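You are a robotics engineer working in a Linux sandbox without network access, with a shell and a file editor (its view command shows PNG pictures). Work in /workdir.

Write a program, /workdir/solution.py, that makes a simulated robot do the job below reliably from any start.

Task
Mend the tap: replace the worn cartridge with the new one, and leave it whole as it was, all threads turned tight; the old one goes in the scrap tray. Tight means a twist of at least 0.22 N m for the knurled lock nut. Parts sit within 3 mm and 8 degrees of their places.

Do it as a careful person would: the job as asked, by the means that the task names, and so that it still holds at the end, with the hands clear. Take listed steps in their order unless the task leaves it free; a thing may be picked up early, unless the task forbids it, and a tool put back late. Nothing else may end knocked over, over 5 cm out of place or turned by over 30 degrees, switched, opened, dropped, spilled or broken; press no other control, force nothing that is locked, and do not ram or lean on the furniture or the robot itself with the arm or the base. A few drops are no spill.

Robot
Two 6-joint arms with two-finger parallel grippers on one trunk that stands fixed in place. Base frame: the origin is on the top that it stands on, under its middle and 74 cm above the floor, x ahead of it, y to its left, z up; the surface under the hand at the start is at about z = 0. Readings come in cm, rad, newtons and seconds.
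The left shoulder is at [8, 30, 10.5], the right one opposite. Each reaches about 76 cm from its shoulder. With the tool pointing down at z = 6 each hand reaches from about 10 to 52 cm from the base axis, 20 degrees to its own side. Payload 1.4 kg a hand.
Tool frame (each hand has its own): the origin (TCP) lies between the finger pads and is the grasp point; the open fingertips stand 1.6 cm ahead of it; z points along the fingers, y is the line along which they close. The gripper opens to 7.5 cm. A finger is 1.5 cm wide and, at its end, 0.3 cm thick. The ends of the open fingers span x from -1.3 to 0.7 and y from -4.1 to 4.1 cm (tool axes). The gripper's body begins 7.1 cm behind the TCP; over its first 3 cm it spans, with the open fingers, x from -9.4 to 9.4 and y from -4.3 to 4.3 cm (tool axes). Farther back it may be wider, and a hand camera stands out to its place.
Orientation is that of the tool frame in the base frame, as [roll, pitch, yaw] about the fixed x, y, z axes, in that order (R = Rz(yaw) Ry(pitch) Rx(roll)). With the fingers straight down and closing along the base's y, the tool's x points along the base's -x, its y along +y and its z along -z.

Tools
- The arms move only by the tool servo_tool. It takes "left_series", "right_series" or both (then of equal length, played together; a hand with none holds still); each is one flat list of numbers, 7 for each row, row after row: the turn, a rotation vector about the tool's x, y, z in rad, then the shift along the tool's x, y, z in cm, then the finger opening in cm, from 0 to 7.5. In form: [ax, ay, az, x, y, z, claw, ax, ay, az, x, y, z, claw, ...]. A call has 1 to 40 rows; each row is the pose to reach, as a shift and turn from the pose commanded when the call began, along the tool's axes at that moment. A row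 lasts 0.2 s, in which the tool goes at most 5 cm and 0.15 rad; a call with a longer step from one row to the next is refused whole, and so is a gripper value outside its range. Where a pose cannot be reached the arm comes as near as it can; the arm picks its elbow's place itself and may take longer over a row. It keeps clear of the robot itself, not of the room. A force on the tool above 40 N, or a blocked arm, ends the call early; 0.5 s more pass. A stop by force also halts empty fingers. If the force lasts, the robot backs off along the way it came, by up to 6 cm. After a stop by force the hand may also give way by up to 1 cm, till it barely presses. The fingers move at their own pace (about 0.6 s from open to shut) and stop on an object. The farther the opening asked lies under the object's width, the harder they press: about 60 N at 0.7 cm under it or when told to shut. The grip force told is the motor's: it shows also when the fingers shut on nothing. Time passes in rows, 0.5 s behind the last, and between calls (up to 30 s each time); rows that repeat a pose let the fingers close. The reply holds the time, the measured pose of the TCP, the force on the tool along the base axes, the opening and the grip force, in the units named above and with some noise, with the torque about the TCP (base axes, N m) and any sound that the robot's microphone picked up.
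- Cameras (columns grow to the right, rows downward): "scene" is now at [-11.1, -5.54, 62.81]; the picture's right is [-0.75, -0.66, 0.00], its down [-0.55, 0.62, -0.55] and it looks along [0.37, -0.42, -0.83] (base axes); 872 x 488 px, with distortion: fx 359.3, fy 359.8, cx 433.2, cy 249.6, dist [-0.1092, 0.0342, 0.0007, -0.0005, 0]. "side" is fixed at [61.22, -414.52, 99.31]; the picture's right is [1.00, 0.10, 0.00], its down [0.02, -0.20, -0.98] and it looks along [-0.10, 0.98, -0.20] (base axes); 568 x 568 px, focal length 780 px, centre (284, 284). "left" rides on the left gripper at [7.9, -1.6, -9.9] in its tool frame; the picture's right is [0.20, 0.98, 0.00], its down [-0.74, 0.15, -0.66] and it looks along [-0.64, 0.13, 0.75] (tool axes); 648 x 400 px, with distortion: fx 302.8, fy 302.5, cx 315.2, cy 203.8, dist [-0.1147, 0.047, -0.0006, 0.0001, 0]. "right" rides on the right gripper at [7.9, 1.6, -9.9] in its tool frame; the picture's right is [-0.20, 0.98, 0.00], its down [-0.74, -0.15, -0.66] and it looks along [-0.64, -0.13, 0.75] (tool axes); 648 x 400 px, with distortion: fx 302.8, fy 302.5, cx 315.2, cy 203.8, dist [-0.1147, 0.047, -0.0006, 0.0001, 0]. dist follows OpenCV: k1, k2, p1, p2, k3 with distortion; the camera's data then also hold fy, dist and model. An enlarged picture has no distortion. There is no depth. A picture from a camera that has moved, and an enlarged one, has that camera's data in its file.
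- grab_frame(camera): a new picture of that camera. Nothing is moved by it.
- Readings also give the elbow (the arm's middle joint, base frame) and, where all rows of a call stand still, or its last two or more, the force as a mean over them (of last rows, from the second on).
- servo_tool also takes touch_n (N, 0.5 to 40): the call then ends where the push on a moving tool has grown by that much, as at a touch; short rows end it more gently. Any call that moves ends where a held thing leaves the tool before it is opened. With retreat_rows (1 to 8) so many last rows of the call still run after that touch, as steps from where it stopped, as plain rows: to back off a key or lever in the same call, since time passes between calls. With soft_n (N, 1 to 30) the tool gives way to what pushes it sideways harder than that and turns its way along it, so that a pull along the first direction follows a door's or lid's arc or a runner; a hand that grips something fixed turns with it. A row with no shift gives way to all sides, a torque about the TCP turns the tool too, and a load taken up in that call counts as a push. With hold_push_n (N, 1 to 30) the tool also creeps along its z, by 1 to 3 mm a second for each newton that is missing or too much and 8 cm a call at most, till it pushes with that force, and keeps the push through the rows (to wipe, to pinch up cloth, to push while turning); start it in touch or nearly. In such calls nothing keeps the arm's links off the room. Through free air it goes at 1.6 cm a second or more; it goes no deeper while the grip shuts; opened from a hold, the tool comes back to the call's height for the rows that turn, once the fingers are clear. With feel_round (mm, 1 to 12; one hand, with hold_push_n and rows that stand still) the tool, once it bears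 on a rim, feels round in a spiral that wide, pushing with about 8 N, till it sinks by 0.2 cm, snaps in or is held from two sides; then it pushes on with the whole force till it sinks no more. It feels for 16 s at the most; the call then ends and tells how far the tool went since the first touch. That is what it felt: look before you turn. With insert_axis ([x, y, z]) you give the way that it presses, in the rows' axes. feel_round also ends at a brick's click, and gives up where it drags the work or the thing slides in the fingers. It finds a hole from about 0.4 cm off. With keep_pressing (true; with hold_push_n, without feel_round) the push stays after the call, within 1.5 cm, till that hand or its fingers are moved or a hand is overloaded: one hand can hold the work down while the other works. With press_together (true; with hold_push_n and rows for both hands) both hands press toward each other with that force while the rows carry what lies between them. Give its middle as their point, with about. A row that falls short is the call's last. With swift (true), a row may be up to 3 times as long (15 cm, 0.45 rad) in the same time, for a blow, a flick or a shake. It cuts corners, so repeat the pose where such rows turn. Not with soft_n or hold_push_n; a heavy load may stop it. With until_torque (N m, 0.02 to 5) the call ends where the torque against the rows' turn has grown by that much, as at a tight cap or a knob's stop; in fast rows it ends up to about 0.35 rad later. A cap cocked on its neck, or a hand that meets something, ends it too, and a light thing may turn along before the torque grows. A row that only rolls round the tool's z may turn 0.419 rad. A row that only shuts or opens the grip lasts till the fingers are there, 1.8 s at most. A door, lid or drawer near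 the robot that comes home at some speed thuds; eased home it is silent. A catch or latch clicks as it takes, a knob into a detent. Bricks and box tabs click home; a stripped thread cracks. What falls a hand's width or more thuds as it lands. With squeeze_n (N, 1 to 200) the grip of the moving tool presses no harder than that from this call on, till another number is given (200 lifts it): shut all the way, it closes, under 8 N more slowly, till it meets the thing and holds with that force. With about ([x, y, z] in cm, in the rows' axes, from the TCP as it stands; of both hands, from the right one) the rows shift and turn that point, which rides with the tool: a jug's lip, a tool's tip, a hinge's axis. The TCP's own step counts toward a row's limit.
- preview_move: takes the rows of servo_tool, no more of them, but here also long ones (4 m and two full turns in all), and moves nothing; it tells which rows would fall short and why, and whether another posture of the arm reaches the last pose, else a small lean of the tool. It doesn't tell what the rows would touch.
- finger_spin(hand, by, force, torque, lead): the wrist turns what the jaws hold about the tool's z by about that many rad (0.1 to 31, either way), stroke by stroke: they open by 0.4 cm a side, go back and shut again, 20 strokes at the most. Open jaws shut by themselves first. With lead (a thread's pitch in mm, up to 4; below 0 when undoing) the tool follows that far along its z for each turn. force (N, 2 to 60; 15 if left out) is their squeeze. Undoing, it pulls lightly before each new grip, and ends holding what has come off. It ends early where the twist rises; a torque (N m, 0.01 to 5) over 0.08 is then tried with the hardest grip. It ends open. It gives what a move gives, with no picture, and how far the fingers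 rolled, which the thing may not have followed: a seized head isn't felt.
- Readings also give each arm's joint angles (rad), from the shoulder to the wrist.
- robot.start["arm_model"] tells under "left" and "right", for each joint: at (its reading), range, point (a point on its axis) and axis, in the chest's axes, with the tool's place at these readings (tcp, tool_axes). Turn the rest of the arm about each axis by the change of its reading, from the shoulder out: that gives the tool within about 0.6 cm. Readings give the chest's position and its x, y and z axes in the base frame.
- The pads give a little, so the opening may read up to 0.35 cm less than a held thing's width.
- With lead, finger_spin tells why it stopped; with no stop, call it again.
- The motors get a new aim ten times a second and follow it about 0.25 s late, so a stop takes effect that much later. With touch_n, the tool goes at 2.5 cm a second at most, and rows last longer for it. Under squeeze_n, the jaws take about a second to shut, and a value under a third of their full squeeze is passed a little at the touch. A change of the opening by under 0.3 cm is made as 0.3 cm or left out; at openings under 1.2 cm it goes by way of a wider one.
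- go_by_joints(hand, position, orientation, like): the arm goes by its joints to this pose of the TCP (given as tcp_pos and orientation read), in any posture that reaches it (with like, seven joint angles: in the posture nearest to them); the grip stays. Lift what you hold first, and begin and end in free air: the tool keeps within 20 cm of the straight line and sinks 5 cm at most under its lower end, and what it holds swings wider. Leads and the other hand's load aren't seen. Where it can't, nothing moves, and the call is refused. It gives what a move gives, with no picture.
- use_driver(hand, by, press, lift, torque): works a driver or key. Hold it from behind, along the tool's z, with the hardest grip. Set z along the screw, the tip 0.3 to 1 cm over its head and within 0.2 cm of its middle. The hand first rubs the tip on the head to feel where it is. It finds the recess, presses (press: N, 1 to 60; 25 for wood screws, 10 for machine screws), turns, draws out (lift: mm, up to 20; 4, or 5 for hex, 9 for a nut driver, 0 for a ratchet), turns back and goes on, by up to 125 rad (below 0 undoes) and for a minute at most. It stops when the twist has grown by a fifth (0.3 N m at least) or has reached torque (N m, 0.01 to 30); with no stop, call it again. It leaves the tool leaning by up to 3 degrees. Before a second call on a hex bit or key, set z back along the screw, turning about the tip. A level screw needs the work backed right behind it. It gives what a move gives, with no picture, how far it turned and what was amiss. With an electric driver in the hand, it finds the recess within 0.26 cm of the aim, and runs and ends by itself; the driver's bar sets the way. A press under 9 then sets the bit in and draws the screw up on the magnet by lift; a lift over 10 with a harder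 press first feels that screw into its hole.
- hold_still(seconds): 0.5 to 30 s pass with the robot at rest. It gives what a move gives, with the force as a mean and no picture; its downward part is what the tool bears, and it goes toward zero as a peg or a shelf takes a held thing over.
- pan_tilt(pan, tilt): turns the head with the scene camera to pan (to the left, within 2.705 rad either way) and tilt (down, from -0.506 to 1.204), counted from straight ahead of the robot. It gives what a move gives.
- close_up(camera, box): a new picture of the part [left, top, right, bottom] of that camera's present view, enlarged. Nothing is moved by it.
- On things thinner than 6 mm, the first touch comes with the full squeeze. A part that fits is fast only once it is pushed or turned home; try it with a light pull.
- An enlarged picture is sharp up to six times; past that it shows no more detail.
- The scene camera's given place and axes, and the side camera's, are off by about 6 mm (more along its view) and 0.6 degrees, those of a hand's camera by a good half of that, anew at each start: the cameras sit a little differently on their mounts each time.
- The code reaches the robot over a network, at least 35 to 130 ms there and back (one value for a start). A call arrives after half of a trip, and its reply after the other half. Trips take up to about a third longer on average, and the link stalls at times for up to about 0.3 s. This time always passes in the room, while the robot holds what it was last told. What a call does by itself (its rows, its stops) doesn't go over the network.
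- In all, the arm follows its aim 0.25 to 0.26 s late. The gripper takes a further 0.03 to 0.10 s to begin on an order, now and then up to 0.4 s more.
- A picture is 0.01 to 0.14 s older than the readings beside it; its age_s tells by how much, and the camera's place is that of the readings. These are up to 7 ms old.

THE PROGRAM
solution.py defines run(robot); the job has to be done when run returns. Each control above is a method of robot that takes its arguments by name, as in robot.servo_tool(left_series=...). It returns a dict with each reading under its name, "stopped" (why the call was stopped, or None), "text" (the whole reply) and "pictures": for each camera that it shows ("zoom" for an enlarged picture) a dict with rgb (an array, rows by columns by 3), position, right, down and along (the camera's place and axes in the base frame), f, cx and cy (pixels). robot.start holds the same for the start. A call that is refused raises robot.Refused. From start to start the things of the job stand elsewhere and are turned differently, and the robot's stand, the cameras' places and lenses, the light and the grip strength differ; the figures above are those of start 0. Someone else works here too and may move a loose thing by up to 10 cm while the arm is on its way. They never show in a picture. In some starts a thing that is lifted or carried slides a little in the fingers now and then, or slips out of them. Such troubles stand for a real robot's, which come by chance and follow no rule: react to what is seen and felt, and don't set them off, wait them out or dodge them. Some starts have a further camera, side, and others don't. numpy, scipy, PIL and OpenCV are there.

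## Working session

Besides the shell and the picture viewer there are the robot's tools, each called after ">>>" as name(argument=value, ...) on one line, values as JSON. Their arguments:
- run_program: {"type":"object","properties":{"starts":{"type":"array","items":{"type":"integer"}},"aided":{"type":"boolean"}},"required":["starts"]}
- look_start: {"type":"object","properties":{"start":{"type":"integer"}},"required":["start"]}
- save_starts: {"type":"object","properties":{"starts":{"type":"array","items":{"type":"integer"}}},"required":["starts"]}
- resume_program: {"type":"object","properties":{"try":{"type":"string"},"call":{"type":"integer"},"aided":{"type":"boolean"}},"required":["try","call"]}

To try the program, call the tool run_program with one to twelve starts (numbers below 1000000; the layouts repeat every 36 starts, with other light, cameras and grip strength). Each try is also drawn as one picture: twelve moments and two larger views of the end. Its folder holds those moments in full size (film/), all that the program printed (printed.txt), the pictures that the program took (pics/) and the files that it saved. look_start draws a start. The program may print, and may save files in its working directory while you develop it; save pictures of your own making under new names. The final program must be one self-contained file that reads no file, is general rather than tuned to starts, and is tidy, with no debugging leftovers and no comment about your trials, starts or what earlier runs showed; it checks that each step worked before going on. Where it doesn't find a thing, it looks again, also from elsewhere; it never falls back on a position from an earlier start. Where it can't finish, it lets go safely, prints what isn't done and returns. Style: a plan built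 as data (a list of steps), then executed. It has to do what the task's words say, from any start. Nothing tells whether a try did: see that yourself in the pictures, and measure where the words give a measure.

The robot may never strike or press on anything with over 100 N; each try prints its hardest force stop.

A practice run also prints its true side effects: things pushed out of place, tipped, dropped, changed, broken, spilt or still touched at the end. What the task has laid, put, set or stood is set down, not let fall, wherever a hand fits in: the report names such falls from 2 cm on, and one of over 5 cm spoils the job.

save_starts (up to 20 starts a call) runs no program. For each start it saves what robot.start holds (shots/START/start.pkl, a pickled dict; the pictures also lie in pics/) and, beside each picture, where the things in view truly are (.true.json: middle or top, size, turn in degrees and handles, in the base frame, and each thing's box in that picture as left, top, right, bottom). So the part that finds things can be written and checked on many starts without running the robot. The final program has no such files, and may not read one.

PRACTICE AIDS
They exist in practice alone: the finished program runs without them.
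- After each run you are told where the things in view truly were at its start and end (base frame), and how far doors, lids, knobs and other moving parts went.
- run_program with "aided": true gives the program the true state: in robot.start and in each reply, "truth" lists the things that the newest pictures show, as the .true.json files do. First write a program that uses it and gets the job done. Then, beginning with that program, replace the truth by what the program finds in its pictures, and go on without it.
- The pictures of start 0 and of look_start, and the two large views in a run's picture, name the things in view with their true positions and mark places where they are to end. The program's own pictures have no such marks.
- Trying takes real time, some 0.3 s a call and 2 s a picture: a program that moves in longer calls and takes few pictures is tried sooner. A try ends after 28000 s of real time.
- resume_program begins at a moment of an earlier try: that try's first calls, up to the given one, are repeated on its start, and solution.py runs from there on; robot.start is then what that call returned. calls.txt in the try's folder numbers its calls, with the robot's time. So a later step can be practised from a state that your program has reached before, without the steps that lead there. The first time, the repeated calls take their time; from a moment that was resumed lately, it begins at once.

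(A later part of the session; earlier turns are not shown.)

```bash
cd /workdir && cat src/a_geom.py src/b_parts.py
```

```text
"""Mends the tap: takes it apart, swaps the cartridge and puts it together again.

Lengths are in cm. Wide views find the tap; each hand is calibrated on the tap's board and then measures
the parts by fitting their outlines to its own pictures. PLAN, at the end, lists the steps.
"""
import collections
import contextlib
import copy
import dataclasses
import functools
import itertools

import cv2
import numpy as np
from numpy.lib.stride_tricks import sliding_window_view
from scipy.ndimage import binary_closing, binary_opening, distance_transform_edt, maximum_filter1d
from scipy.optimize import least_squares
from scipy.spatial import ConvexHull
from scipy.spatial.transform import Rotation

UP = np.array([0.0, 0.0, 1.0])

Fit = collections.namedtuple("Fit", "pose information support")
Sighting = collections.namedtuple("Sighting", "shot screens fits")
Block = collections.namedtuple("Block", "place half rounding top")


# ---------------------------------------------------------------- poses

def rot(vector):
    return cv2.Rodrigues(np.asarray(vector, float))[0]


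def rotvec(matrix):
    return Rotation.from_matrix(matrix).as_rotvec()


def unit(v):
    return v / np.maximum(np.linalg.norm(v, axis=-1, keepdims=True), 1e-12)


def wrap(angle, period=2 * np.pi):
    return (angle + period / 2) % period - period / 2


def turn_between(a, b):
    """The shortest rotation that takes direction a to direction b."""
    axis = np.cross(a, b) + [0, 1e-9, 0]
    return rot(unit(axis) * np.arctan2(np.linalg.norm(axis), a @ b))


def circle(count, radius=1.0, z=0.0):
    angles = np.arange(count) * 2 * np.pi / count
    return np.c_[radius * np.cos(angles), radius * np.sin(angles), np.full(count, z)]


def sphere(count):
    """Directions that are spread evenly all round."""
    k = np.arange(count) + 0.5
    z, around = 1 - 2 * k / count, np.pi * (1 + 5 ** 0.5) * k
    return np.c_[np.sqrt(1 - z * z)[:, None] * np.c_[np.cos(around), np.sin(around)], z]


def corners_of(xs, ys, zs):
    return np.array([(x, y, z) for x in xs for y in ys for z in zs], float)


class Pose:
    """A rigid placement: rotation R and position p (cm)."""

    def __init__(self, R=None, p=(0, 0, 0)):
        self.R = np.eye(3) if R is None else np.array(R, float)
        self.p = np.array(p, float)

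    def __matmul__(self, other):
        if isinstance(other, Pose):
            return Pose(self.R @ other.R, self.R @ other.p + self.p)
        return np.asarray(other, float) @ self.R.T + self.p

    def inv(self):
        return Pose(self.R.T, -self.R.T @ self.p)

    def shifted(self, by):
        return Pose(self.R, self.p + by)

    def nudged(self, twist):
        """Turned about its own origin by twist[:3] and shifted by twist[3:], in the outer axes."""
        return Pose(rot(twist[:3]) @ self.R, self.p + twist[3:])

    def twist_to(self, other):
        return np.r_[rotvec(other.R @ self.R.T), other.p - self.p]

    @property
    def yaw(self):
        return np.arctan2(-self.R[0, 1], self.R[1, 1])

    @property
    def tilt(self):
        return np.arccos(np.clip(self.R[2, 2], -1, 1))


def upright(yaw, p=(0, 0, 0)):
    return Pose(rot(yaw * UP), p)


def pointing_down(yaw, p=(0, 0, 0)):
    return Pose(rot(yaw * UP) @ np.diag([-1.0, 1.0, -1.0]), p)


# ---------------------------------------------------------------- shapes

class Solid:
    """A shape as sampled edges, each with the normals of its two faces."""

    def __init__(self):
        self.edges = np.zeros((0, 13))
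        self.tests = []
        self.pieces = []

    def _add(self, point, tangent, normal_a, normal_b, crease):
        columns = np.broadcast_arrays(point, tangent, normal_a, normal_b)
        rows = np.concatenate(columns, axis=-1).reshape(-1, 12)
        self.edges = np.vstack([self.edges, np.c_[rows, np.full(len(rows), crease)]])

    def lathe(self, profile, creases=()):
        """Adds a turned body; profile is its counter-clockwise outline as (radius, height)."""
        profile = np.array(profile, float)
        step = np.roll(profile, -1, axis=0) - profile
        normals = unit(np.c_[step[:, 1], -step[:, 0]])
        angles = np.arange(72) * np.pi / 36

        def swept(rz, turn=0.0):
            a = angles + turn
            return np.c_[rz[0] * np.cos(a), rz[0] * np.sin(a), np.full(len(a), rz[1])]

        for i, corner in enumerate(profile):
            convex = step[i - 1, 0] * step[i, 1] - step[i - 1, 1] * step[i, 0] > 0
            if corner[0] > 0 and (convex or i in creases):
                self._add(swept(corner), swept((1, 0), np.pi / 2),
                          swept(normals[i - 1]), swept(normals[i]), i in creases)
            length = np.linalg.norm(step[i])
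            if normals[i, 0] > 0.1 and length > 0.4:
                for t in np.linspace(0, 1, int(length / 0.15) + 2)[1:-1]:
                    self._add(swept(corner + t * step[i]), swept(step[i] / length),
                              swept(normals[i], -np.pi / 72), swept(normals[i], np.pi / 72), False)

        def inside(points):
            r, z = np.hypot(points[..., 0], points[..., 1]), points[..., 2]
            odd = np.zeros(r.shape, bool)
            for (r0, z0), (dr, dz) in zip(profile, step):
                if dz:
                    t = (z - z0) / dz
                    odd ^= (t >= 0) & (t < 1) & (r < r0 + t * dr)
            return odd

        self.tests.append(inside)
        points = np.vstack([circle(16, r, z) for r, z in profile if r > 0])
        self.pieces.append(points[ConvexHull(points).vertices])
        return self

    def hull(self, corners, creases=False, spacing=0.12):
        """Adds the convex body that has these corners."""
        corners = np.array(corners, float)
        hull = ConvexHull(corners)
        planes = hull.equations
        for face, others in enumerate(hull.neighbors):
            for k, other in enumerate(others):
                if other > face and planes[face, :3] @ planes[other, :3] < 0.999:
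                    a, b = corners[np.delete(hull.simplices[face], k)]
                    t = np.linspace(0, 1, int(np.linalg.norm(b - a) / spacing) + 3)[1:-1, None]
                    self._add(a + t * (b - a), unit(b - a), planes[face, :3], planes[other, :3], creases)
        planes = np.unique(planes.round(6), axis=0)
        self.tests.append(lambda points: np.all(points @ planes[:, :3].T + planes[:, 3] < 0, axis=-1))
        self.pieces.append(corners)
        return self

    def box(self, xs, ys, zs, creases=False, spacing=0.12):
        return self.hull(corners_of(xs, ys, zs), creases, spacing)

    def inside(self, points):
        return np.any([test(points) for test in self.tests], axis=0)

    def hides(self, points, eye):
        """Which of the points the solid hides from the eye (both in its own frame)."""
        corners, ways = np.vstack(self.pieces), unit(eye - points) + 1e-12
        crossings = np.array([corners.min(axis=0) - points, corners.max(axis=0) - points]) / ways
        enter = np.maximum(crossings.min(axis=0).max(axis=1), 0.08)
        leave = np.minimum(crossings.max(axis=0).min(axis=1), np.linalg.norm(eye - points, axis=1))
        steps = enter[:, None] + np.arange(0, (leave - enter).max(initial=0), 0.12)
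        within = steps < leave[:, None]
        within[within] = self.inside((points[:, None] + steps[..., None] * ways[:, None])[within])
        return within.any(axis=1)

    def outline(self, eye):
        """Points and tangents of the edges that show from the eye."""
        point, tangent, normal_a, normal_b = np.split(self.edges[:, :12], 4, axis=1)
        front_a, front_b = (np.sum(n * (eye - point), axis=1) > 0 for n in (normal_a, normal_b))
        shown = np.flatnonzero((front_a != front_b) | (front_a & front_b & (self.edges[:, 12] > 0)))
        lifted = point[shown] + 0.02 * unit(normal_a[shown] + normal_b[shown])
        shown = shown[~self.hides(lifted, eye)]
        return point[shown], tangent[shown]


# ---------------------------------------------------------------- pictures

class Shot:
    """A picture with its camera model; pose places the camera (x right, y down, z along)."""

    def __init__(self, picture, gain=1.0, camera=None):
        self.gain, self.camera = np.float32(gain), camera
        self.image = picture["rgb"].astype(np.float32) * self.gain
        self.size = np.array(self.image.shape[1::-1])
        self.focal = np.array([picture["f"], picture.get("fy", picture["f"])])
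        self.centre = np.array([picture["cx"], picture["cy"]]) - 0.5
        self.dist = np.array(picture.get("dist", np.zeros(5)), float)
        axes = np.column_stack([picture[k] for k in ("right", "down", "along")])
        self.pose = Pose(Rotation.from_matrix(axes).as_matrix(), picture["position"])

    def placed(self, pose):
        moved = copy.copy(self)
        moved.pose = pose
        return moved

    def project(self, points):
        local = (np.asarray(points, float) - self.pose.p) @ self.pose.R
        depth = np.maximum(local[..., 2], 1e-3)
        x, y = np.clip(local[..., 0] / depth, -9, 9), np.clip(local[..., 1] / depth, -9, 9)
        k1, k2, p1, p2, k3 = self.dist
        r2 = x * x + y * y
        radial = 1 + r2 * (k1 + r2 * (k2 + r2 * k3))
        return np.stack([x * radial + 2 * p1 * x * y + p2 * (r2 + 2 * x * x),
                         y * radial + p1 * (r2 + 2 * y * y) + 2 * p2 * x * y], -1) * self.focal + self.centre

    def rays(self, pixels):
        flat = (np.asarray(pixels, float).reshape(-1, 1, 2) - self.centre) / self.focal
        flat = cv2.undistortPointsIter(flat, np.eye(3), self.dist, None, None, (3, 30, 1e-9)).reshape(-1, 2)
        return unit(np.c_[flat, np.ones(len(flat))] @ self.pose.R.T)

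    def at_height(self, pixels, z):
        rays = self.rays(pixels)
        return self.pose.p + rays * ((z - self.pose.p[2]) / rays[:, 2])[:, None]

    def within(self, pixels, margin=0):
        return np.all((pixels >= margin) & (pixels <= self.size - 1 - margin), axis=-1)

    def scale_at(self, point):
        """Pixels per cm at a point."""
        return self.focal[0] / max((point - self.pose.p) @ self.pose.R[:, 2], 1.0)

    def normals(self, points, tangents):
        pixels = self.project(points)
        along = unit(self.project(points + 0.01 * tangents) - pixels)
        return pixels, np.stack([along[..., 1], -along[..., 0]], -1)

    def covered(self, pieces):
        """Which pixels show one of the convex pieces, each given by its corners."""
        mask = np.zeros(self.image.shape[:2], np.uint8)
        for piece in pieces:
            pixels = np.clip(self.project(np.vstack([piece, (piece + np.roll(piece, 1, 0)) / 2])), -9999, 9999)
            cv2.fillConvexPoly(mask, cv2.convexHull(pixels.round().astype(np.int32)), 1)
        return mask > 0


def sample(image, pixels):
    grid = pixels.reshape(len(pixels), -1, 2).astype(np.float32)
    values = cv2.remap(image, grid[..., 0], grid[..., 1], cv2.INTER_LINEAR, borderMode=cv2.BORDER_REPLICATE)
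    return values.reshape(pixels.shape[:-1] + image.shape[2:])


def widened(mask, radius):
    disc = cv2.getStructuringElement(cv2.MORPH_ELLIPSE, (2 * radius + 1,) * 2)
    return cv2.dilate(mask.astype(np.float32), disc)


def profiles(image, pixels, normals, offsets):
    """The image along each normal, averaged over three neighbouring lines."""
    sideways = np.stack([-normals[:, 1], normals[:, 0]], -1)
    lines = pixels[:, None] + offsets[:, None] * normals[:, None]
    return sum(sample(image, lines + k * sideways[:, None]) for k in (-1, 0, 1)) / 3


def nearest_edges(image, pixels, normals, width, levels=None):
    """Offset along each normal to the most likely edge, and how clear that edge is (0 to 1).

    With levels, only a fall from above the first to below the second counts."""
    reach = int(4 * width) + 8
    offsets = 0.5 * np.arange(-reach, reach + 1)
    values = profiles(image, pixels, normals, offsets).reshape(len(pixels), len(offsets), -1)
    slope = np.linalg.norm(values[:, 7:-3] - values[:, 3:-7], axis=2)
    left, mid, right = slope[:, :-2], slope[:, 1:-1], slope[:, 2:]
    offsets = offsets[6:-6]
    clear = np.where((mid >= left) & (mid > right), mid ** 2 / (mid ** 2 + 14.0 ** 2), 0)
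    if levels:
        clear *= (values[:, :-12, 0] > levels[0]) & (values[:, 12:, 0] < levels[1])
    best = np.arange(len(pixels)), np.argmax(clear * np.exp(-0.5 * (offsets / width) ** 2), axis=1)
    bend = np.minimum(left[best] + right[best] - 2 * mid[best], -1e-6)
    return offsets[best[1]] + np.clip(0.25 * (left[best] - right[best]) / bend, -0.5, 0.5), clear[best]


def solve_pose(shot, pose, points, targets, normals, weights, prior, scale):
    """Moves pose so that its points project onto the lines through targets (robustly).

    prior is (pose, axes, spreads): the spreads of turn and shift along those axes.
    Returns the pose, its information matrix and the misses in pixels."""
    anchor, axes, spreads = prior
    stiff = np.kron(np.eye(2), axes.T) / np.asarray(spreads, float)[:, None]
    for _ in range(5):
        world = pose @ points
        pixels = shot.project(world)
        miss = np.sum((targets - pixels) * normals, axis=1)
        slope = np.stack([np.sum((shot.project(world + 1e-3 * e) - pixels) * normals, axis=1)
                          for e in np.eye(3)], 1) * 1e3
        jacobian = np.c_[np.cross(world - pose.p, slope), slope]
        w = weights / (1 + (miss / scale) ** 2) / (3 * scale) ** 2
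        information = jacobian.T @ (w[:, None] * jacobian) + stiff.T @ stiff
        pull = jacobian.T @ (w * miss) + stiff.T @ stiff @ pose.twist_to(anchor)
        pose = pose.nudged(np.linalg.solve(information, pull))
    return pose, information, miss


# ---------------------------------------------------------------- what the things look like

BENCH_COLOUR = np.array([100, 128, 150], np.float32)
BOARD = np.array([4.49, 9.99, 0.2, 0.67])
BODY_DOTS = np.array([(0, 7.505, 3.557), (0, -7.505, 3.557)])
BODY_TOP, STEM_TOP = 7.1, 11.2
THREAD_LEAD, THREAD_LENGTH = 0.15 / (2 * np.pi), 0.48
TAP_BLOCKS = [(0, (4.5, 10), 0, 0.8), (0, (1.2, 12.3), 0, 0.5), (0, (1.7, 9), 0, 3.56), (-3.2, (3.2, 1.05), 0, 4.2),
              (0, (0, 0), 2.8, 5.8), (0, (0, 0), 2.1, BODY_TOP)]
TRAY = np.array([6.5, 5.5, 2.8])
TRAY_FLOOR = 0.4
FINGER_OUTLINE = np.array([(0.63, 0.63, -0.5), (0.604, 0.278, 1.575), (0.604, 0, 1.575),
                           (-0.47, 0, 1.585), (-1.665, 0, 0.3), (-4.135, 0.16, -2.5)])
WRIST = np.vstack([circle(8, 5, -13), circle(12, 11, -15)[3:10], circle(6, 6, -26)]) - [4.4, 0, 0]


@functools.lru_cache(16)
def fingers_solid(opening):
    solid = Solid()
    waist = [(x, y, -0.7) for x in (0.65, -2.6) for y in (0, 0.7)]
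    tip = [(x, y, 1.62) for x in (0.65, -0.5) for y in (0, 0.32)] + [(-1.7, 0, 0.3)]
    knee = [(x, y, -2.5) for x in (0.65, -4.2) for y in (0, 1.35)]
    root = [(x, y, z) for x in (0.65, -9.4) for y in (0, 2.4) for z in (-4.4, -6.2)]
    for side in (-1, 1):
        for corners in (tip + waist, waist + knee, knee + root):
            solid.hull((np.array(corners) + [0, opening / 2, 0]) * [1, side, 1], spacing=0.9)
    return solid.box((-9.4, 0.7), (-4.4, 4.4), (-8.5, -6.1), spacing=1.5)


def hand_points(opening):
    """Points on the gripper, its camera and the wrist, in the tool's frame; all but the tips with a margin."""
    finger = [(0.6, 0.3, 1.6), (-0.5, 0.3, 1.6), (-1.7, 0.5, 0.3), (0.6, 0.7, -0.7), (-2.9, 0.9, -1.0),
              (-4.2, 1.4, -2.3), (0.7, 1.6, -3), (-6.7, 2, -3.6), (-9.8, 2.4, -3.9), (-9.8, 0, -3.9), (0.9, 2.5, -5.4)]
    fingers = [(x, side * (y + opening / 2), z) for x, y, z in finger for side in (-1, 1)]
    palm = corners_of(np.linspace(-9.6, 1, 6), (-2.2, 0, 2.2), [-5.8])
    camera = np.vstack([corners_of([x], np.linspace(-3.2, 3.2, 4), [z])
                        for x, z in ((3, -8), (5, -9), (7.2, -8.9), (9.4, -8.8), (10.8, -10.6))])
    return np.vstack([fingers, palm, camera, WRIST])


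def cartridge_body():
    return Solid().lathe([(0, 0), (1.58, 0), (1.75, 0.17), (1.75, 3.4), (1.65, 3.5), (1.2, 3.5),
                          (1.2, 5.54), (1.09, 5.65), (0, 5.65)], creases=(5,))


def with_keys(solid):
    """Adds the cartridge's square stem and its two lugs."""
    solid.box((-0.445, 0.445), (-0.445, 0.445), (5.55, 7.6), spacing=0.07)
    for side in (-1, 1):
        solid.box((-0.235, 0.235), (1.6 * side, 2.045 * side), (2.66, 3.48), spacing=0.07)
    return solid


def lever_solid():
    hub = [(0.5, 0), (2.1, 0), (2.1, 2.56), (1.79, 2.86), (0, 2.86), (0, 1.9), (0.5, 1.9)]
    handle = [(x, side * y, z) for side in (-1, 1) for x, low, high in ((-1.2, 1.99, 2.66), (-9.14, 3.1, 3.81))
              for y, z in ((0.79, low), (0.94, low + 0.15), (0.94, high - 0.15), (0.79, high))]
    return Solid().lathe(hub, creases=(0, 1)).hull(handle, spacing=0.2)


@dataclasses.dataclass(eq=False)
class Part:
    """A part of the tap; its frame has the origin under its axis and, when fitted, the tap's axes."""

    name: str
    solid: Solid
    colour: str
    width: float            # across the fingers
    waist: tuple            # the heights between which it has that width
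    grip: float             # height of the TCP over its foot
    seat: float             # height of its foot when it is fitted
    entry: float            # height of its foot where the close fit begins
    keyed: bool = False
    dots: tuple = ()

    def __post_init__(self):
        self.corners = np.vstack(self.solid.pieces)
        low, high = self.corners.min(axis=0), self.corners.max(axis=0)
        self.radius, self.height, self.middle = high[1], high[2], (low + high) / 2
        points = np.random.default_rng(0).uniform(low, high, (1500, 3))
        self.filling = points[self.solid.inside(points)][:200]
        self.opening, self.least_opening = min(self.width + 2.0, 7.5), self.width + 1.0
        self.clear = BODY_TOP if self.keyed else STEM_TOP       # height of its foot when just free of the tap
        self.pinch = np.mean(self.waist) * UP


CARTRIDGE_BODY, CARTRIDGE_KEYS = cartridge_body(), with_keys(Solid())
TAP_BODY = (Solid().lathe([(0, 0), (2.8, 0), (2.8, 5.8), (2.1, 5.8), (2.1, 7.1), (1.7, 7.1), (1.7, 3.5), (0, 3.5)])
            .box((-1.6, 1.6), (-8.9, 8.9), (0.7, 3.4), spacing=2))
CARTRIDGE = dict(solid=with_keys(cartridge_body()), width=2.4, waist=(3.6, 5.5), grip=5.35, seat=3.6, entry=BODY_TOP,
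                 keyed=True)
WORN = Part("worn cartridge", colour="tan", **CARTRIDGE)
NEW = Part("new cartridge", colour="blue", **CARTRIDGE)
NUT = Part("lock nut", Solid().lathe([(2.16, 0.08), (2.24, 0), (2.38, 0), (2.45, 0.08), (2.45, 1.45), (2.37, 1.53),
                                      (1.315, 1.53), (1.255, 1.47), (1.255, 1.22), (2.16, 1.22)], creases=(0, 2, 9)),
           "brass", width=4.9, waist=(0, 1.53), grip=1.85, seat=5.92, entry=8.05)
RING = Part("red ring", Solid().lathe([(1.34, 0), (1.62, 0), (1.7, 0.08), (1.7, 0.85), (1.62, 0.93), (1.34, 0.93),
                                       (1.26, 0.85), (1.26, 0.08)]),
            "red", width=3.4, waist=(0, 0.93), grip=1.75, seat=7.45, entry=9.25)
DOME = Part("dome", Solid().lathe([(2.52, 0), (2.8, 0), (2.8, 1.92), (1.595, 3.25), (1.275, 3.25), (1.26, 3.1),
                                   (2.5, 1.8)], creases=(0, 1, 2, 3, 4, 6)),
            "chrome", width=5.6, waist=(0, 1.92), grip=1.95, seat=5.8, entry=7.45)
LEVER = Part("lever", lever_solid(), "chrome", width=4.2, waist=(0, 2.56), grip=2.2, seat=9.3, entry=STEM_TOP,
             dots=((0, 0.8, 2.864), (0, -0.8, 2.864)))


def side_rests(part):
    """Directions in the part's frame that point up when it lies on its side."""
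    return unit(np.array([(0.13, 1, 0), (0.13, -1, 0)])) if part is LEVER else circle(60)


def head_rest(part):
    """The direction in the part's frame that points up when it lies upside down."""
    return unit(np.array([-0.09 * (part is LEVER), 0, -1]))


def flat_rests(part):
    return np.array([UP, head_rest(part), *side_rests(part)])


def off_flat(part, pose):
    """The angle by which the part is tipped out of its nearest flat rest."""
    return np.arccos(min(np.max(flat_rests(part) @ pose.R[2]), 1))


def tipped_flat(part, pose, pivot):
    ups = flat_rests(part)
    return Pose(turn_between(pose.R @ ups[np.argmax(ups @ pose.R[2])], UP), pivot) @ pose.shifted(-pivot)


def white_balance(shot):
    """The channel gains that bring the bench top in front of the robot to BENCH_COLOUR."""
    pixels = shot.project([(x, y, 0) for x in range(4, 41) for y in range(-50, 51)])
    colours = sample(shot.image, pixels[shot.within(pixels)]) + 1
    bluish = (colours[:, 1] > 50) & (colours[:, 2] > 1.05 * colours[:, 0]) & (colours[:, 2] < 2.4 * colours[:, 0])
    return BENCH_COLOUR / np.median(colours[bluish], axis=0) if bluish.sum() > 30 else 1.0


def coloured(image, name):
    """Which pixels of a white-balanced image have the named colour."""
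    r, g, b = np.moveaxis(image + 1, -1, 0)
    if name == "bench":
        return (np.abs(np.log(b / r) - 0.42) < 0.2) & (np.abs(np.log(g / r) - 0.26) < 0.12) & (g > 42) & (g < 190)
    if name == "benchlike":
        return (np.abs(np.log(b / r) - 0.42) < 0.26) & (np.abs(np.log(g / r) - 0.26) < 0.16) & (g > 22)
    if name == "red":
        return (r - g) / (r + g + 30) > 0.33
    yellowness = (r - b) / (r + b + 30)
    if name == "blue":
        return (yellowness < -0.4) & (b > 1.4 * g)
    if name == "chrome":
        return (yellowness > -0.3) & (yellowness < 0.15) & ~coloured(image, "bench")
    if name == "tan":
        return (yellowness > 0.05) & (yellowness < 0.3) & (g > 0.78 * r)
    return (g > 0.55 * r) & (g < 0.95 * r) & (yellowness > (0.39 if name == "brass" else 0.15))
```

```bash
cd /workdir && cat src/c_see.py
```

```text
# ---------------------------------------------------------------- the tap's board

def board_outline(eye, spacing=0.3):
    """Points, tangents and outward directions along the board's silhouette, in the tap's frame."""
    a, b, low, high = BOARD
    corners = np.array([(a, b), (-a, b), (-a, -b), (a, -b), (a, b)])
    rows = []
    for p, q in zip(corners[:-1], corners[1:]):
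        along = unit(q - p)
        out = np.array([along[1], -along[0]])
        z = low if (eye[:2] - p) @ out > 0 else high
        rows += [np.r_[p + t * (q - p), z, along, 0, out, 0]
                 for t in np.linspace(0.04, 0.96, int(np.abs(q - p).round().max() / spacing))]
    return np.split(np.array(rows), 3, axis=1)


def find_dots(shot, point, colour):
    """Centres of the red (colour 0) or blue (colour 2) spots that are as large as a dot at point."""
    image = shot.image
    excess = image[..., colour] - image[..., 1 - colour // 2]
    strength = excess / (2 * image[..., colour] - excess + 30)
    count, labels, stats, _ = cv2.connectedComponentsWithStats((strength > 0.36).astype(np.uint8))
    area = shot.scale_at(point) ** 2
    centres = []
    for i in range(1, count):
        x, y, w, h, size = stats[i]
        corners = np.array([(x, y), (x + w, y + h)])
        if 0.1 * area < size < 1.3 * area and size > 0.5 * w * h and shot.within(corners, 3).all():
            box = np.s_[y - 2:y + h + 2, x - 2:x + w + 2]
            weight = np.clip(1.6 * excess[box] / np.median(excess[box][labels[box] == i]) - 0.4, 0, 1)
            moments = cv2.moments(weight.astype(np.float32))
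            centres.append((x - 2 + moments["m10"] / moments["m00"], y - 2 + moments["m01"] / moments["m00"]))
    return np.array(centres).reshape(-1, 2)


def with_dots(marks, shot, pose, points, dots, reach):
    """Adds to marks (points, targets, normals, weights) the dots that lie within reach pixels of their points."""
    for point, found in zip(points, dots):
        gaps = np.linalg.norm(found - shot.project(pose @ point), axis=1)
        if len(gaps) and gaps.min() < reach:
            extra = [point] * 2, [found[gaps.argmin()]] * 2, np.eye(2), [30.0] * 2
            marks = [np.concatenate(pair) for pair in zip(marks, extra)]
    return marks


def board_marks(shot, warmth, pose, width):
    """Pairs the board's outline with the edges between wood and bench."""
    points, tangents, _ = board_outline(pose.inv() @ shot.pose.p)
    pixels, normals = shot.normals(pose @ points, tangents @ pose.R.T)
    offsets, clear = nearest_edges(warmth, pixels, -normals, width, levels=(20, -6))
    return points, pixels - offsets[:, None] * normals, normals, clear * shot.within(pixels, 4)


def sight_board(shot, guess, spreads, reach):
    """Fits the tap's board and dots; guess may be reach cm off. Returns a Fit."""
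    warmth = shot.image[..., 0] - shot.image[..., 2]
    dots = [find_dots(shot, guess @ point, colour) for point, colour in zip(BODY_DOTS, (0, 2))]
    points, _, out = board_outline(guess.inv() @ shot.pose.p, 0.8)
    steps = np.arange(-reach, reach + 0.01, 0.25)
    shifts = np.array([(x, y, 0) for x in steps for y in steps])[:, None]
    sign = np.clip(warmth / 15, -1, 1)
    trials = []
    for yaw in np.arange(-2, 3) * 0.015 * reach:
        turned = guess.nudged(np.r_[yaw * UP, 0, 0, 0])
        inner, outer = (shot.project(turned @ (points + d * out) + shifts) for d in (-0.35, 0.35))
        scores = (np.minimum(sample(sign, inner), -sample(sign, outer)).clip(0) * shot.within(inner)).sum(1)
        trials.append((scores.max(), turned.shifted(shifts[scores.argmax(), 0])))
    pose = max(trials, key=lambda trial: trial[0])[1]
    for width in np.maximum(np.array([0.6, 0.3, 0.15, 0.1]) * shot.scale_at(pose.p), 1.2):
        marks = with_dots(board_marks(shot, warmth, pose, width), shot, pose, BODY_DOTS, dots, 3 * width)
        pose, information, miss = solve_pose(shot, pose, *marks, (guess, np.eye(3), spreads), width / 4)
    weights = marks[3] * (np.abs(miss) < 0.3 * width + 0.5)
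    return Fit(pose, information, weights.sum() / 300)


# ---------------------------------------------------------------- the fingers

def sight_fingers(shot, opening):
    """Where the tool's frame lies, from its fingers' outline; shot is placed in the supposed frame."""
    rows = []
    for side in (-1, 1):
        corners = (FINGER_OUTLINE + [0, opening / 2, 0]) * [1, side, 1]
        for a, b, count in zip(corners[:-1], corners[1:], (12, 3, 6, 6, 10)):
            rows += [np.r_[a + t * (b - a), -side * unit(b - a)] for t in np.linspace(0.2, 0.8, count)]
    points, tangents = np.split(np.array(rows), 2, axis=1)
    pixels, normals = shot.normals(points, tangents)
    scale = shot.scale_at(np.zeros(3))
    steps = np.arange(-0.9, 0.91, 0.04) * scale
    shifts = np.array([(x, y) for x in steps for y in steps])[:, None]
    light = np.minimum(shot.image.max(axis=2), 90)
    contrast = sample(light, pixels + shifts + 0.1 * scale * normals) - sample(light, pixels + shifts - 0.1 * scale * normals)
    pose = Pose(p=shot.pose.R[:, :2] @ shifts[contrast.sum(axis=1).argmax(), 0] / scale)
    for width in np.array([0.15, 0.08, 0.05]) * scale:
        pixels, normals = shot.normals(pose @ points, tangents @ pose.R.T)
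        offsets, clear = nearest_edges(shot.image, pixels, normals, width)
        prior = Pose(), np.eye(3), [0.003] * 3 + [0.3] * 3
        pose, information, miss = solve_pose(shot, pose, points, pixels + offsets[:, None] * normals, normals,
                                             clear, prior, width / 4)
    return Fit(pose, information, np.mean(clear * (np.abs(miss) < 0.03 * scale)))


# ---------------------------------------------------------------- parts

WIDTHS = (0.2, 0.12, 0.07, 0.04, 0.03)      # how far an edge may be from the outline, round by round

# How far a part may be turned about, and shifted along, each of three axes
STANDING = [0.02, 0.02, 0.3, 2, 2, 1]
FLAT = [0.02, 0.02, 0.3, 2, 2, 0.2]
LYING = [0.2, 0.2, 0.2, 1, 1, 1]
IN_FINGERS = [0.015, 0.1, 0.3, 0.5, 0.05, 0.5]
ON_TAP = [0.06, 0.06, 0.2, 0.2, 0.15, 0.4]


def edge_field(shot, blur):
    """Per pixel, how much an edge there runs along or across, as the cosine and sine of twice its angle."""
    smooth = cv2.GaussianBlur(shot.image, (0, 0), 0.8)
    gx, gy = (cv2.Sobel(smooth, cv2.CV_32F, k, 1 - k) / 8 for k in (1, 0))
    xx, yy, xy = (gx * gx).sum(axis=2), (gy * gy).sum(axis=2), (gx * gy).sum(axis=2)
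    return cv2.GaussianBlur(np.dstack([xx - yy, 2 * xy]) / (xx + yy + 6.0 ** 2)[..., None], (0, 0), blur)


def in_view(shot, points, screens):
    """Which points lie in the picture and behind none of the screens (placed solids)."""
    shown = shot.within(shot.project(points), 3)
    for place, screen in screens:
        shown &= ~screen.hides(place.inv() @ points, place.inv() @ shot.pose.p)
    return shown


def seen_outline(shot, solid, pose, screens):
    points, tangents = solid.outline(pose.inv() @ shot.pose.p)
    shown = in_view(shot, pose @ points, screens)
    return points[shown], tangents[shown]


def right_colour(shot, part, pose, screens):
    """Whether enough of the part shows its colour; chrome may mirror the bench nearly all over."""
    points, share = pose @ part.filling, 0.04 if part.colour == "chrome" else 0.2
    shown = in_view(shot, points, screens)
    return np.sum(coloured(sample(shot.image, shot.project(points)), part.colour) & shown) > share * shown.sum()


def edge_scores(shot, field, pose, outline, shifts):
    """How well the outline follows edges, for each shift of the pose."""
    points, tangents = pose @ outline[0], outline[1] @ pose.R.T
    if len(points) < 10:
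        return np.zeros(len(shifts))
    normals = shot.normals(points, tangents)[1]
    doubled = np.c_[normals[:, 0] ** 2 - normals[:, 1] ** 2, 2 * normals[:, 0] * normals[:, 1]]
    return np.sum(sample(field, shot.project(points + shifts[:, None])) * doubled, axis=2).mean(axis=1)


def best_shift(shot, solid, pose, screens, axes, reach, depths):
    """The pose, shifted along two axes and in depth, at which the outline follows edges best."""
    steps = np.linspace(-reach, reach, 17)
    shifts = np.array([(a, b, depth) for a in steps for b in steps for depth in depths])
    shifts = shifts @ np.vstack([axes, unit(pose.p - shot.pose.p)])
    field = edge_field(shot, max(0.075 * reach * shot.scale_at(pose.p), 0.6))
    outline = [rows[::2] for rows in seen_outline(shot, solid, pose, screens)]
    return pose.shifted(shifts[edge_scores(shot, field, pose, outline, shifts).argmax()])


def refine(shot, part, pose, prior, screens, widths, solid=None):
    """Draws the part's outline onto the nearest edges; widths (cm) say how far these may be."""
    dots = [find_dots(shot, pose @ point, colour) for point, colour in zip(part.dots, (0, 2))]
    for width in np.maximum(np.array(widths) * shot.scale_at(pose.p), 0.9):
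        points, tangents = seen_outline(shot, solid or part.solid, pose, screens)
        if len(points) < 20:
            return Fit(pose, np.eye(6), 0.0)
        pixels, normals = shot.normals(pose @ points, tangents @ pose.R.T)
        offsets, clear = nearest_edges(shot.image, pixels, normals, width)
        marks = points, pixels + offsets[:, None] * normals, normals, clear
        marks = with_dots(marks, shot, pose, part.dots, dots, 5 * width)
        pose, information, miss = solve_pose(shot, pose, *marks, prior, width / 2)
    return Fit(pose, information, np.average(np.minimum(marks[3], 1) * (np.abs(miss) < width),
                                             weights=np.maximum(marks[3] / 3, 1)))


def likely_turns(shot, pose, screens):
    """The cartridge's pose, turned about its axis to where the edges of lugs and stem show best."""
    field = edge_field(shot, max(0.025 * shot.scale_at(pose.p), 0.6))
    turned = [pose @ upright(yaw) for yaw in np.radians(np.arange(-90, 90, 3))]
    outlines = [seen_outline(shot, CARTRIDGE_KEYS, p, screens + [(pose, CARTRIDGE_BODY)]) for p in turned]
    scores = np.array([edge_scores(shot, field, p, outline, np.zeros((1, 3)))[0] * len(outline[0])
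                       for p, outline in zip(turned, outlines)])
    peaks = np.flatnonzero((scores >= np.roll(scores, 1)) & (scores >= np.roll(scores, -1)))
    return [turned[i] for i in peaks[np.argsort(-scores[peaks])][:4]]


def fit_part(shot, part, guess, axes, spreads, screens, reach=0.6):
    """Fits a part near guess; spreads say how far it may turn about and shift along the axes."""
    solid = CARTRIDGE_BODY if part.keyed else part.solid
    free = min(spreads[3:]) > 0.5
    loosest = shot.pose.R.T[:2] if free else axes.T[np.argsort(spreads[3:])[1:]]
    pose = best_shift(shot, solid, guess, screens, loosest, reach, np.arange(-3, 4) * 0.4 if free else [0])
    fit = refine(shot, part, pose, (guess, axes, spreads), screens, WIDTHS, solid)
    return fit_keys(shot, part, fit, axes, spreads, screens)


def fit_keys(shot, part, fit, axes, spreads, screens):
    """Completes the fit of a cartridge's body by its turn."""
    if not part.keyed or fit.support < 0.3:
        return fit
    fits = [refine(shot, part, pose, (pose, axes, spreads), screens, (0.05, 0.03, 0.025))
            for pose in likely_turns(shot, fit.pose, screens)]
    return max(fits, key=lambda fit: fit.support)


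def surroundings(part, pose, margin):
    """The corners of the space that a close-up of the part should show."""
    corners = corners_of((-1, 1), (-1, 1), (0, 1)) * [part.radius + margin, part.radius + margin, part.height]
    return pose @ np.vstack([corners] + [(-5.5, 0, 3)] * (part is LEVER))


def close_up(robot, shot, points):
    """An enlarged picture of the part of shot, its camera's present view, that shows these points."""
    pixels = shot.project(points)
    low, high = pixels.min(axis=0), pixels.max(axis=0)
    half = shot.size / 2 * np.clip(np.max((high - low) / shot.size), 0.17, 0.98)
    middle = np.clip((low + high) / 2, half + 1, shot.size - half - 1)
    box = np.r_[middle - half, middle + half].round().tolist()
    return Shot(robot.close_up(camera=shot.camera, box=box)["pictures"]["zoom"], shot.gain).placed(shot.pose)


# ---------------------------------------------------------------- parts that lie any way up

EYES = sphere(200)


@functools.cache
def sketches(part):
    """For each of EYES, points (from the part's middle) and tangents spread along the outline seen from there."""
    rows = []
    for eye in EYES:
        points, tangents = part.solid.outline(part.middle + 20 * eye)
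        apart = np.unique(np.round(points / 0.3), axis=0, return_index=True)[1]
        rows.append(np.c_[points - part.middle, tangents][np.resize(np.random.default_rng(0).permutation(apart), 56)])
    return np.array(rows)


@functools.cache
def attitudes(part):
    """Rotations in which the part may lie, and how likely each is."""
    ups = [(up, 1.0) for up in flat_rests(part)]
    if part is LEVER:
        rows = [(rot(yaw * UP) @ turn_between(up, UP), weight) for up, weight in ups + [(up, 0.85) for up in sphere(50)]
                for yaw in np.radians(np.arange(0, 360, 7.5))]
    else:
        rows = [(turn_between(UP, axis), weight) for axis, weight in ups + [(axis, 0.85) for axis in sphere(350)]]
    return [np.array(column) for column in zip(*rows)]


def edge_maps(shot, wanted):
    """For each of eight directions, how near a wanted pixel with an edge of that direction is."""
    field = edge_field(shot, 0.5) * wanted[..., None]
    maps = [np.maximum(field @ np.float32(way[:2]), 0) ** 2 for way in circle(8)]
    maps = np.array([cv2.GaussianBlur(widened(strength, 2), (0, 0), 1.2) for strength in maps])
    return maps - 0.6 * maps.mean(axis=0)


def match_sketches(shot, part, maps, place):
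    """The poses of the part, lying on about this point, whose outlines follow the edges best; with their scores."""
    turns, weights = attitudes(part)
    centres = place - (turns[:, 2] @ (part.corners - part.middle).T).min(axis=1)[:, None] * UP
    eyes = np.einsum("oij,oi->oj", turns, unit(shot.pose.p - centres))
    rows, back = sketches(part)[np.argmax(eyes @ EYES.T, axis=1)], turns.transpose(0, 2, 1)
    pixels, normals = shot.normals(rows[..., :3] @ back + centres[:, None], rows[..., 3:] @ back)
    origin, pitch = shot.project(centres.mean(axis=0)), 0.22 * shot.scale_at(centres.mean(axis=0))
    half, slack = 40, 7
    steps = pitch * np.arange(-half - slack, half + slack + 1)
    grid = origin + np.stack(np.meshgrid(steps, steps), -1)
    patches = np.array([sample(strength, grid) for strength in maps]) * shot.within(grid)
    windows = sliding_window_view(patches, (2 * slack + 1,) * 2, axis=(1, 2))
    ways = np.round(np.arctan2(normals[..., 1], normals[..., 0]) * 8 / np.pi).astype(int) % 8
    cells = np.clip(np.round((pixels - origin) / pitch).astype(int), -half, half) + half
    scores = sum(windows[way, row, column] for way, column, row in zip(ways.T, *cells.T))
    best = scores.max(axis=(1, 2)) * weights * (1 - 0.02 * place[2])
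    for i in np.argsort(-best)[:6]:
        shift = np.array(np.unravel_index(scores[i].argmax(), scores[i].shape))[::-1] - slack
        centre = shot.at_height(shot.project(centres[i]) + pitch * shift, centres[i, 2])[0]
        yield best[i], Pose(turns[i], centre - turns[i] @ part.middle)


def likely_poses(shot, part, places, screens):
    """Poses in which the part may lie on one of the places, in groups by where they show; the likeliest first."""
    place, fingers = screens[0]
    free = widened(shot.covered([place @ piece for piece in fingers.pieces]), 3) == 0
    colour = free & (coloured(shot.image, part.colour) | ((shot.image.min(axis=2) > 120) & (part is NEW)))
    maps, off_colour = edge_maps(shot, widened(colour, 3) * free), np.float32(distance_transform_edt(~colour))
    pixels = shot.project(places + 1.5 * UP)
    near = shot.within(pixels) & (sample(off_colour, pixels) < [2 * shot.scale_at(place) for place in places])
    groups = []
    for _, pose in sorted((match for place in places[near] for match in match_sketches(shot, part, maps, place)),
                          key=lambda match: -match[0])[:300]:
        way = unit(pose @ part.middle - shot.pose.p)
        group = next((group for group in groups
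                      if np.linalg.norm(np.cross(way, group[0] @ part.middle - shot.pose.p)) < 2.5), None)
        if group is None:
            if len(groups) < 5 and right_colour(shot, part, pose, screens):
                groups.append([pose])
        elif len(group) < 8 and not any(alike(part, pose, other) for other in group):
            group.append(pose)
    return groups


def alike(part, a, b):
    turned = np.linalg.norm((a.R - b.R)[:, 0 if part is LEVER else 2:])
    return turned < 0.45 and np.linalg.norm(a @ part.middle - b @ part.middle) < 1.0


def even_support(shot, part, pose, screens):
    """How well the outline follows edges all along its length; what is hidden counts as doubtful."""
    points, tangents = part.solid.outline(pose.inv() @ shot.pose.p)
    (pixels, normals), scale = shot.normals(pose @ points, tangents @ pose.R.T), shot.scale_at(pose.p)
    apart = np.unique(np.round(pixels / (0.15 * scale)), axis=0, return_index=True)[1]
    if len(apart) < 20 or not right_colour(shot, part, pose, screens):
        return 0.0
    points, pixels, width = pose @ points[apart], pixels[apart], max(0.03 * scale, 0.9)
    offsets, clear = nearest_edges(shot.image, pixels, normals[apart], width)
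    borne = np.where(in_view(shot, points, screens), clear * (np.abs(offsets) < width), 0.3)
    lengthwise = np.argsort(np.linalg.svd(pixels - pixels.mean(axis=0), full_matrices=False)[0][:, 0])
    return np.cbrt(np.prod([third.mean() for third in np.array_split(borne[lengthwise], 3)]))


def flattened(shot, part, fit, screens):
    """The fit with the part flat on the bench, which settles its distance, if the picture shows that as well."""
    middle = fit.pose @ part.middle
    pose = tipped_flat(part, fit.pose, middle)
    sight_line, height = middle - shot.pose.p, (pose @ part.corners)[:, 2].min()
    if off_flat(part, fit.pose) > 0.45 or abs(height) > 2:
        return fit
    pose = pose.shifted(-sight_line * height / sight_line[2])
    flat = refine(shot, part, pose, (pose, np.eye(3), FLAT), screens, WIDTHS)
    return flat if flat.support > fit.support - 0.05 else fit


def fit_lying(shot, zoom, part, guess, screens):
    """Fits the part from a rough guess in shot, then in its close-up."""
    pose = refine(shot, part, guess, (guess, np.eye(3), LYING), screens, (0.3, 0.18)).pose
    fit = refine(zoom, part, pose, (pose, np.eye(3), LYING), screens, WIDTHS)
    fit = flattened(zoom, part, fit_keys(zoom, part, fit, np.eye(3), LYING, screens), screens)
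    return fit._replace(support=even_support(zoom, part, fit.pose, screens))


def agreed(part, first, second):
    """Those fits in two sightings that the other sighting bears out, with the support that both give."""
    for own, other in ((first, second), (second, first)):
        for fit in own.fits:
            prior = fit.pose, np.eye(3), [0.02] * 3 + [0.5] * 3
            check = refine(other.shot, part, fit.pose, prior, other.screens, (0.3, 0.15, 0.08, 0.05)).pose
            if np.linalg.norm(check.p - fit.pose.p) < 1.2:
                yield fit._replace(support=np.sqrt(fit.support * even_support(other.shot, part, check, other.screens)))
```

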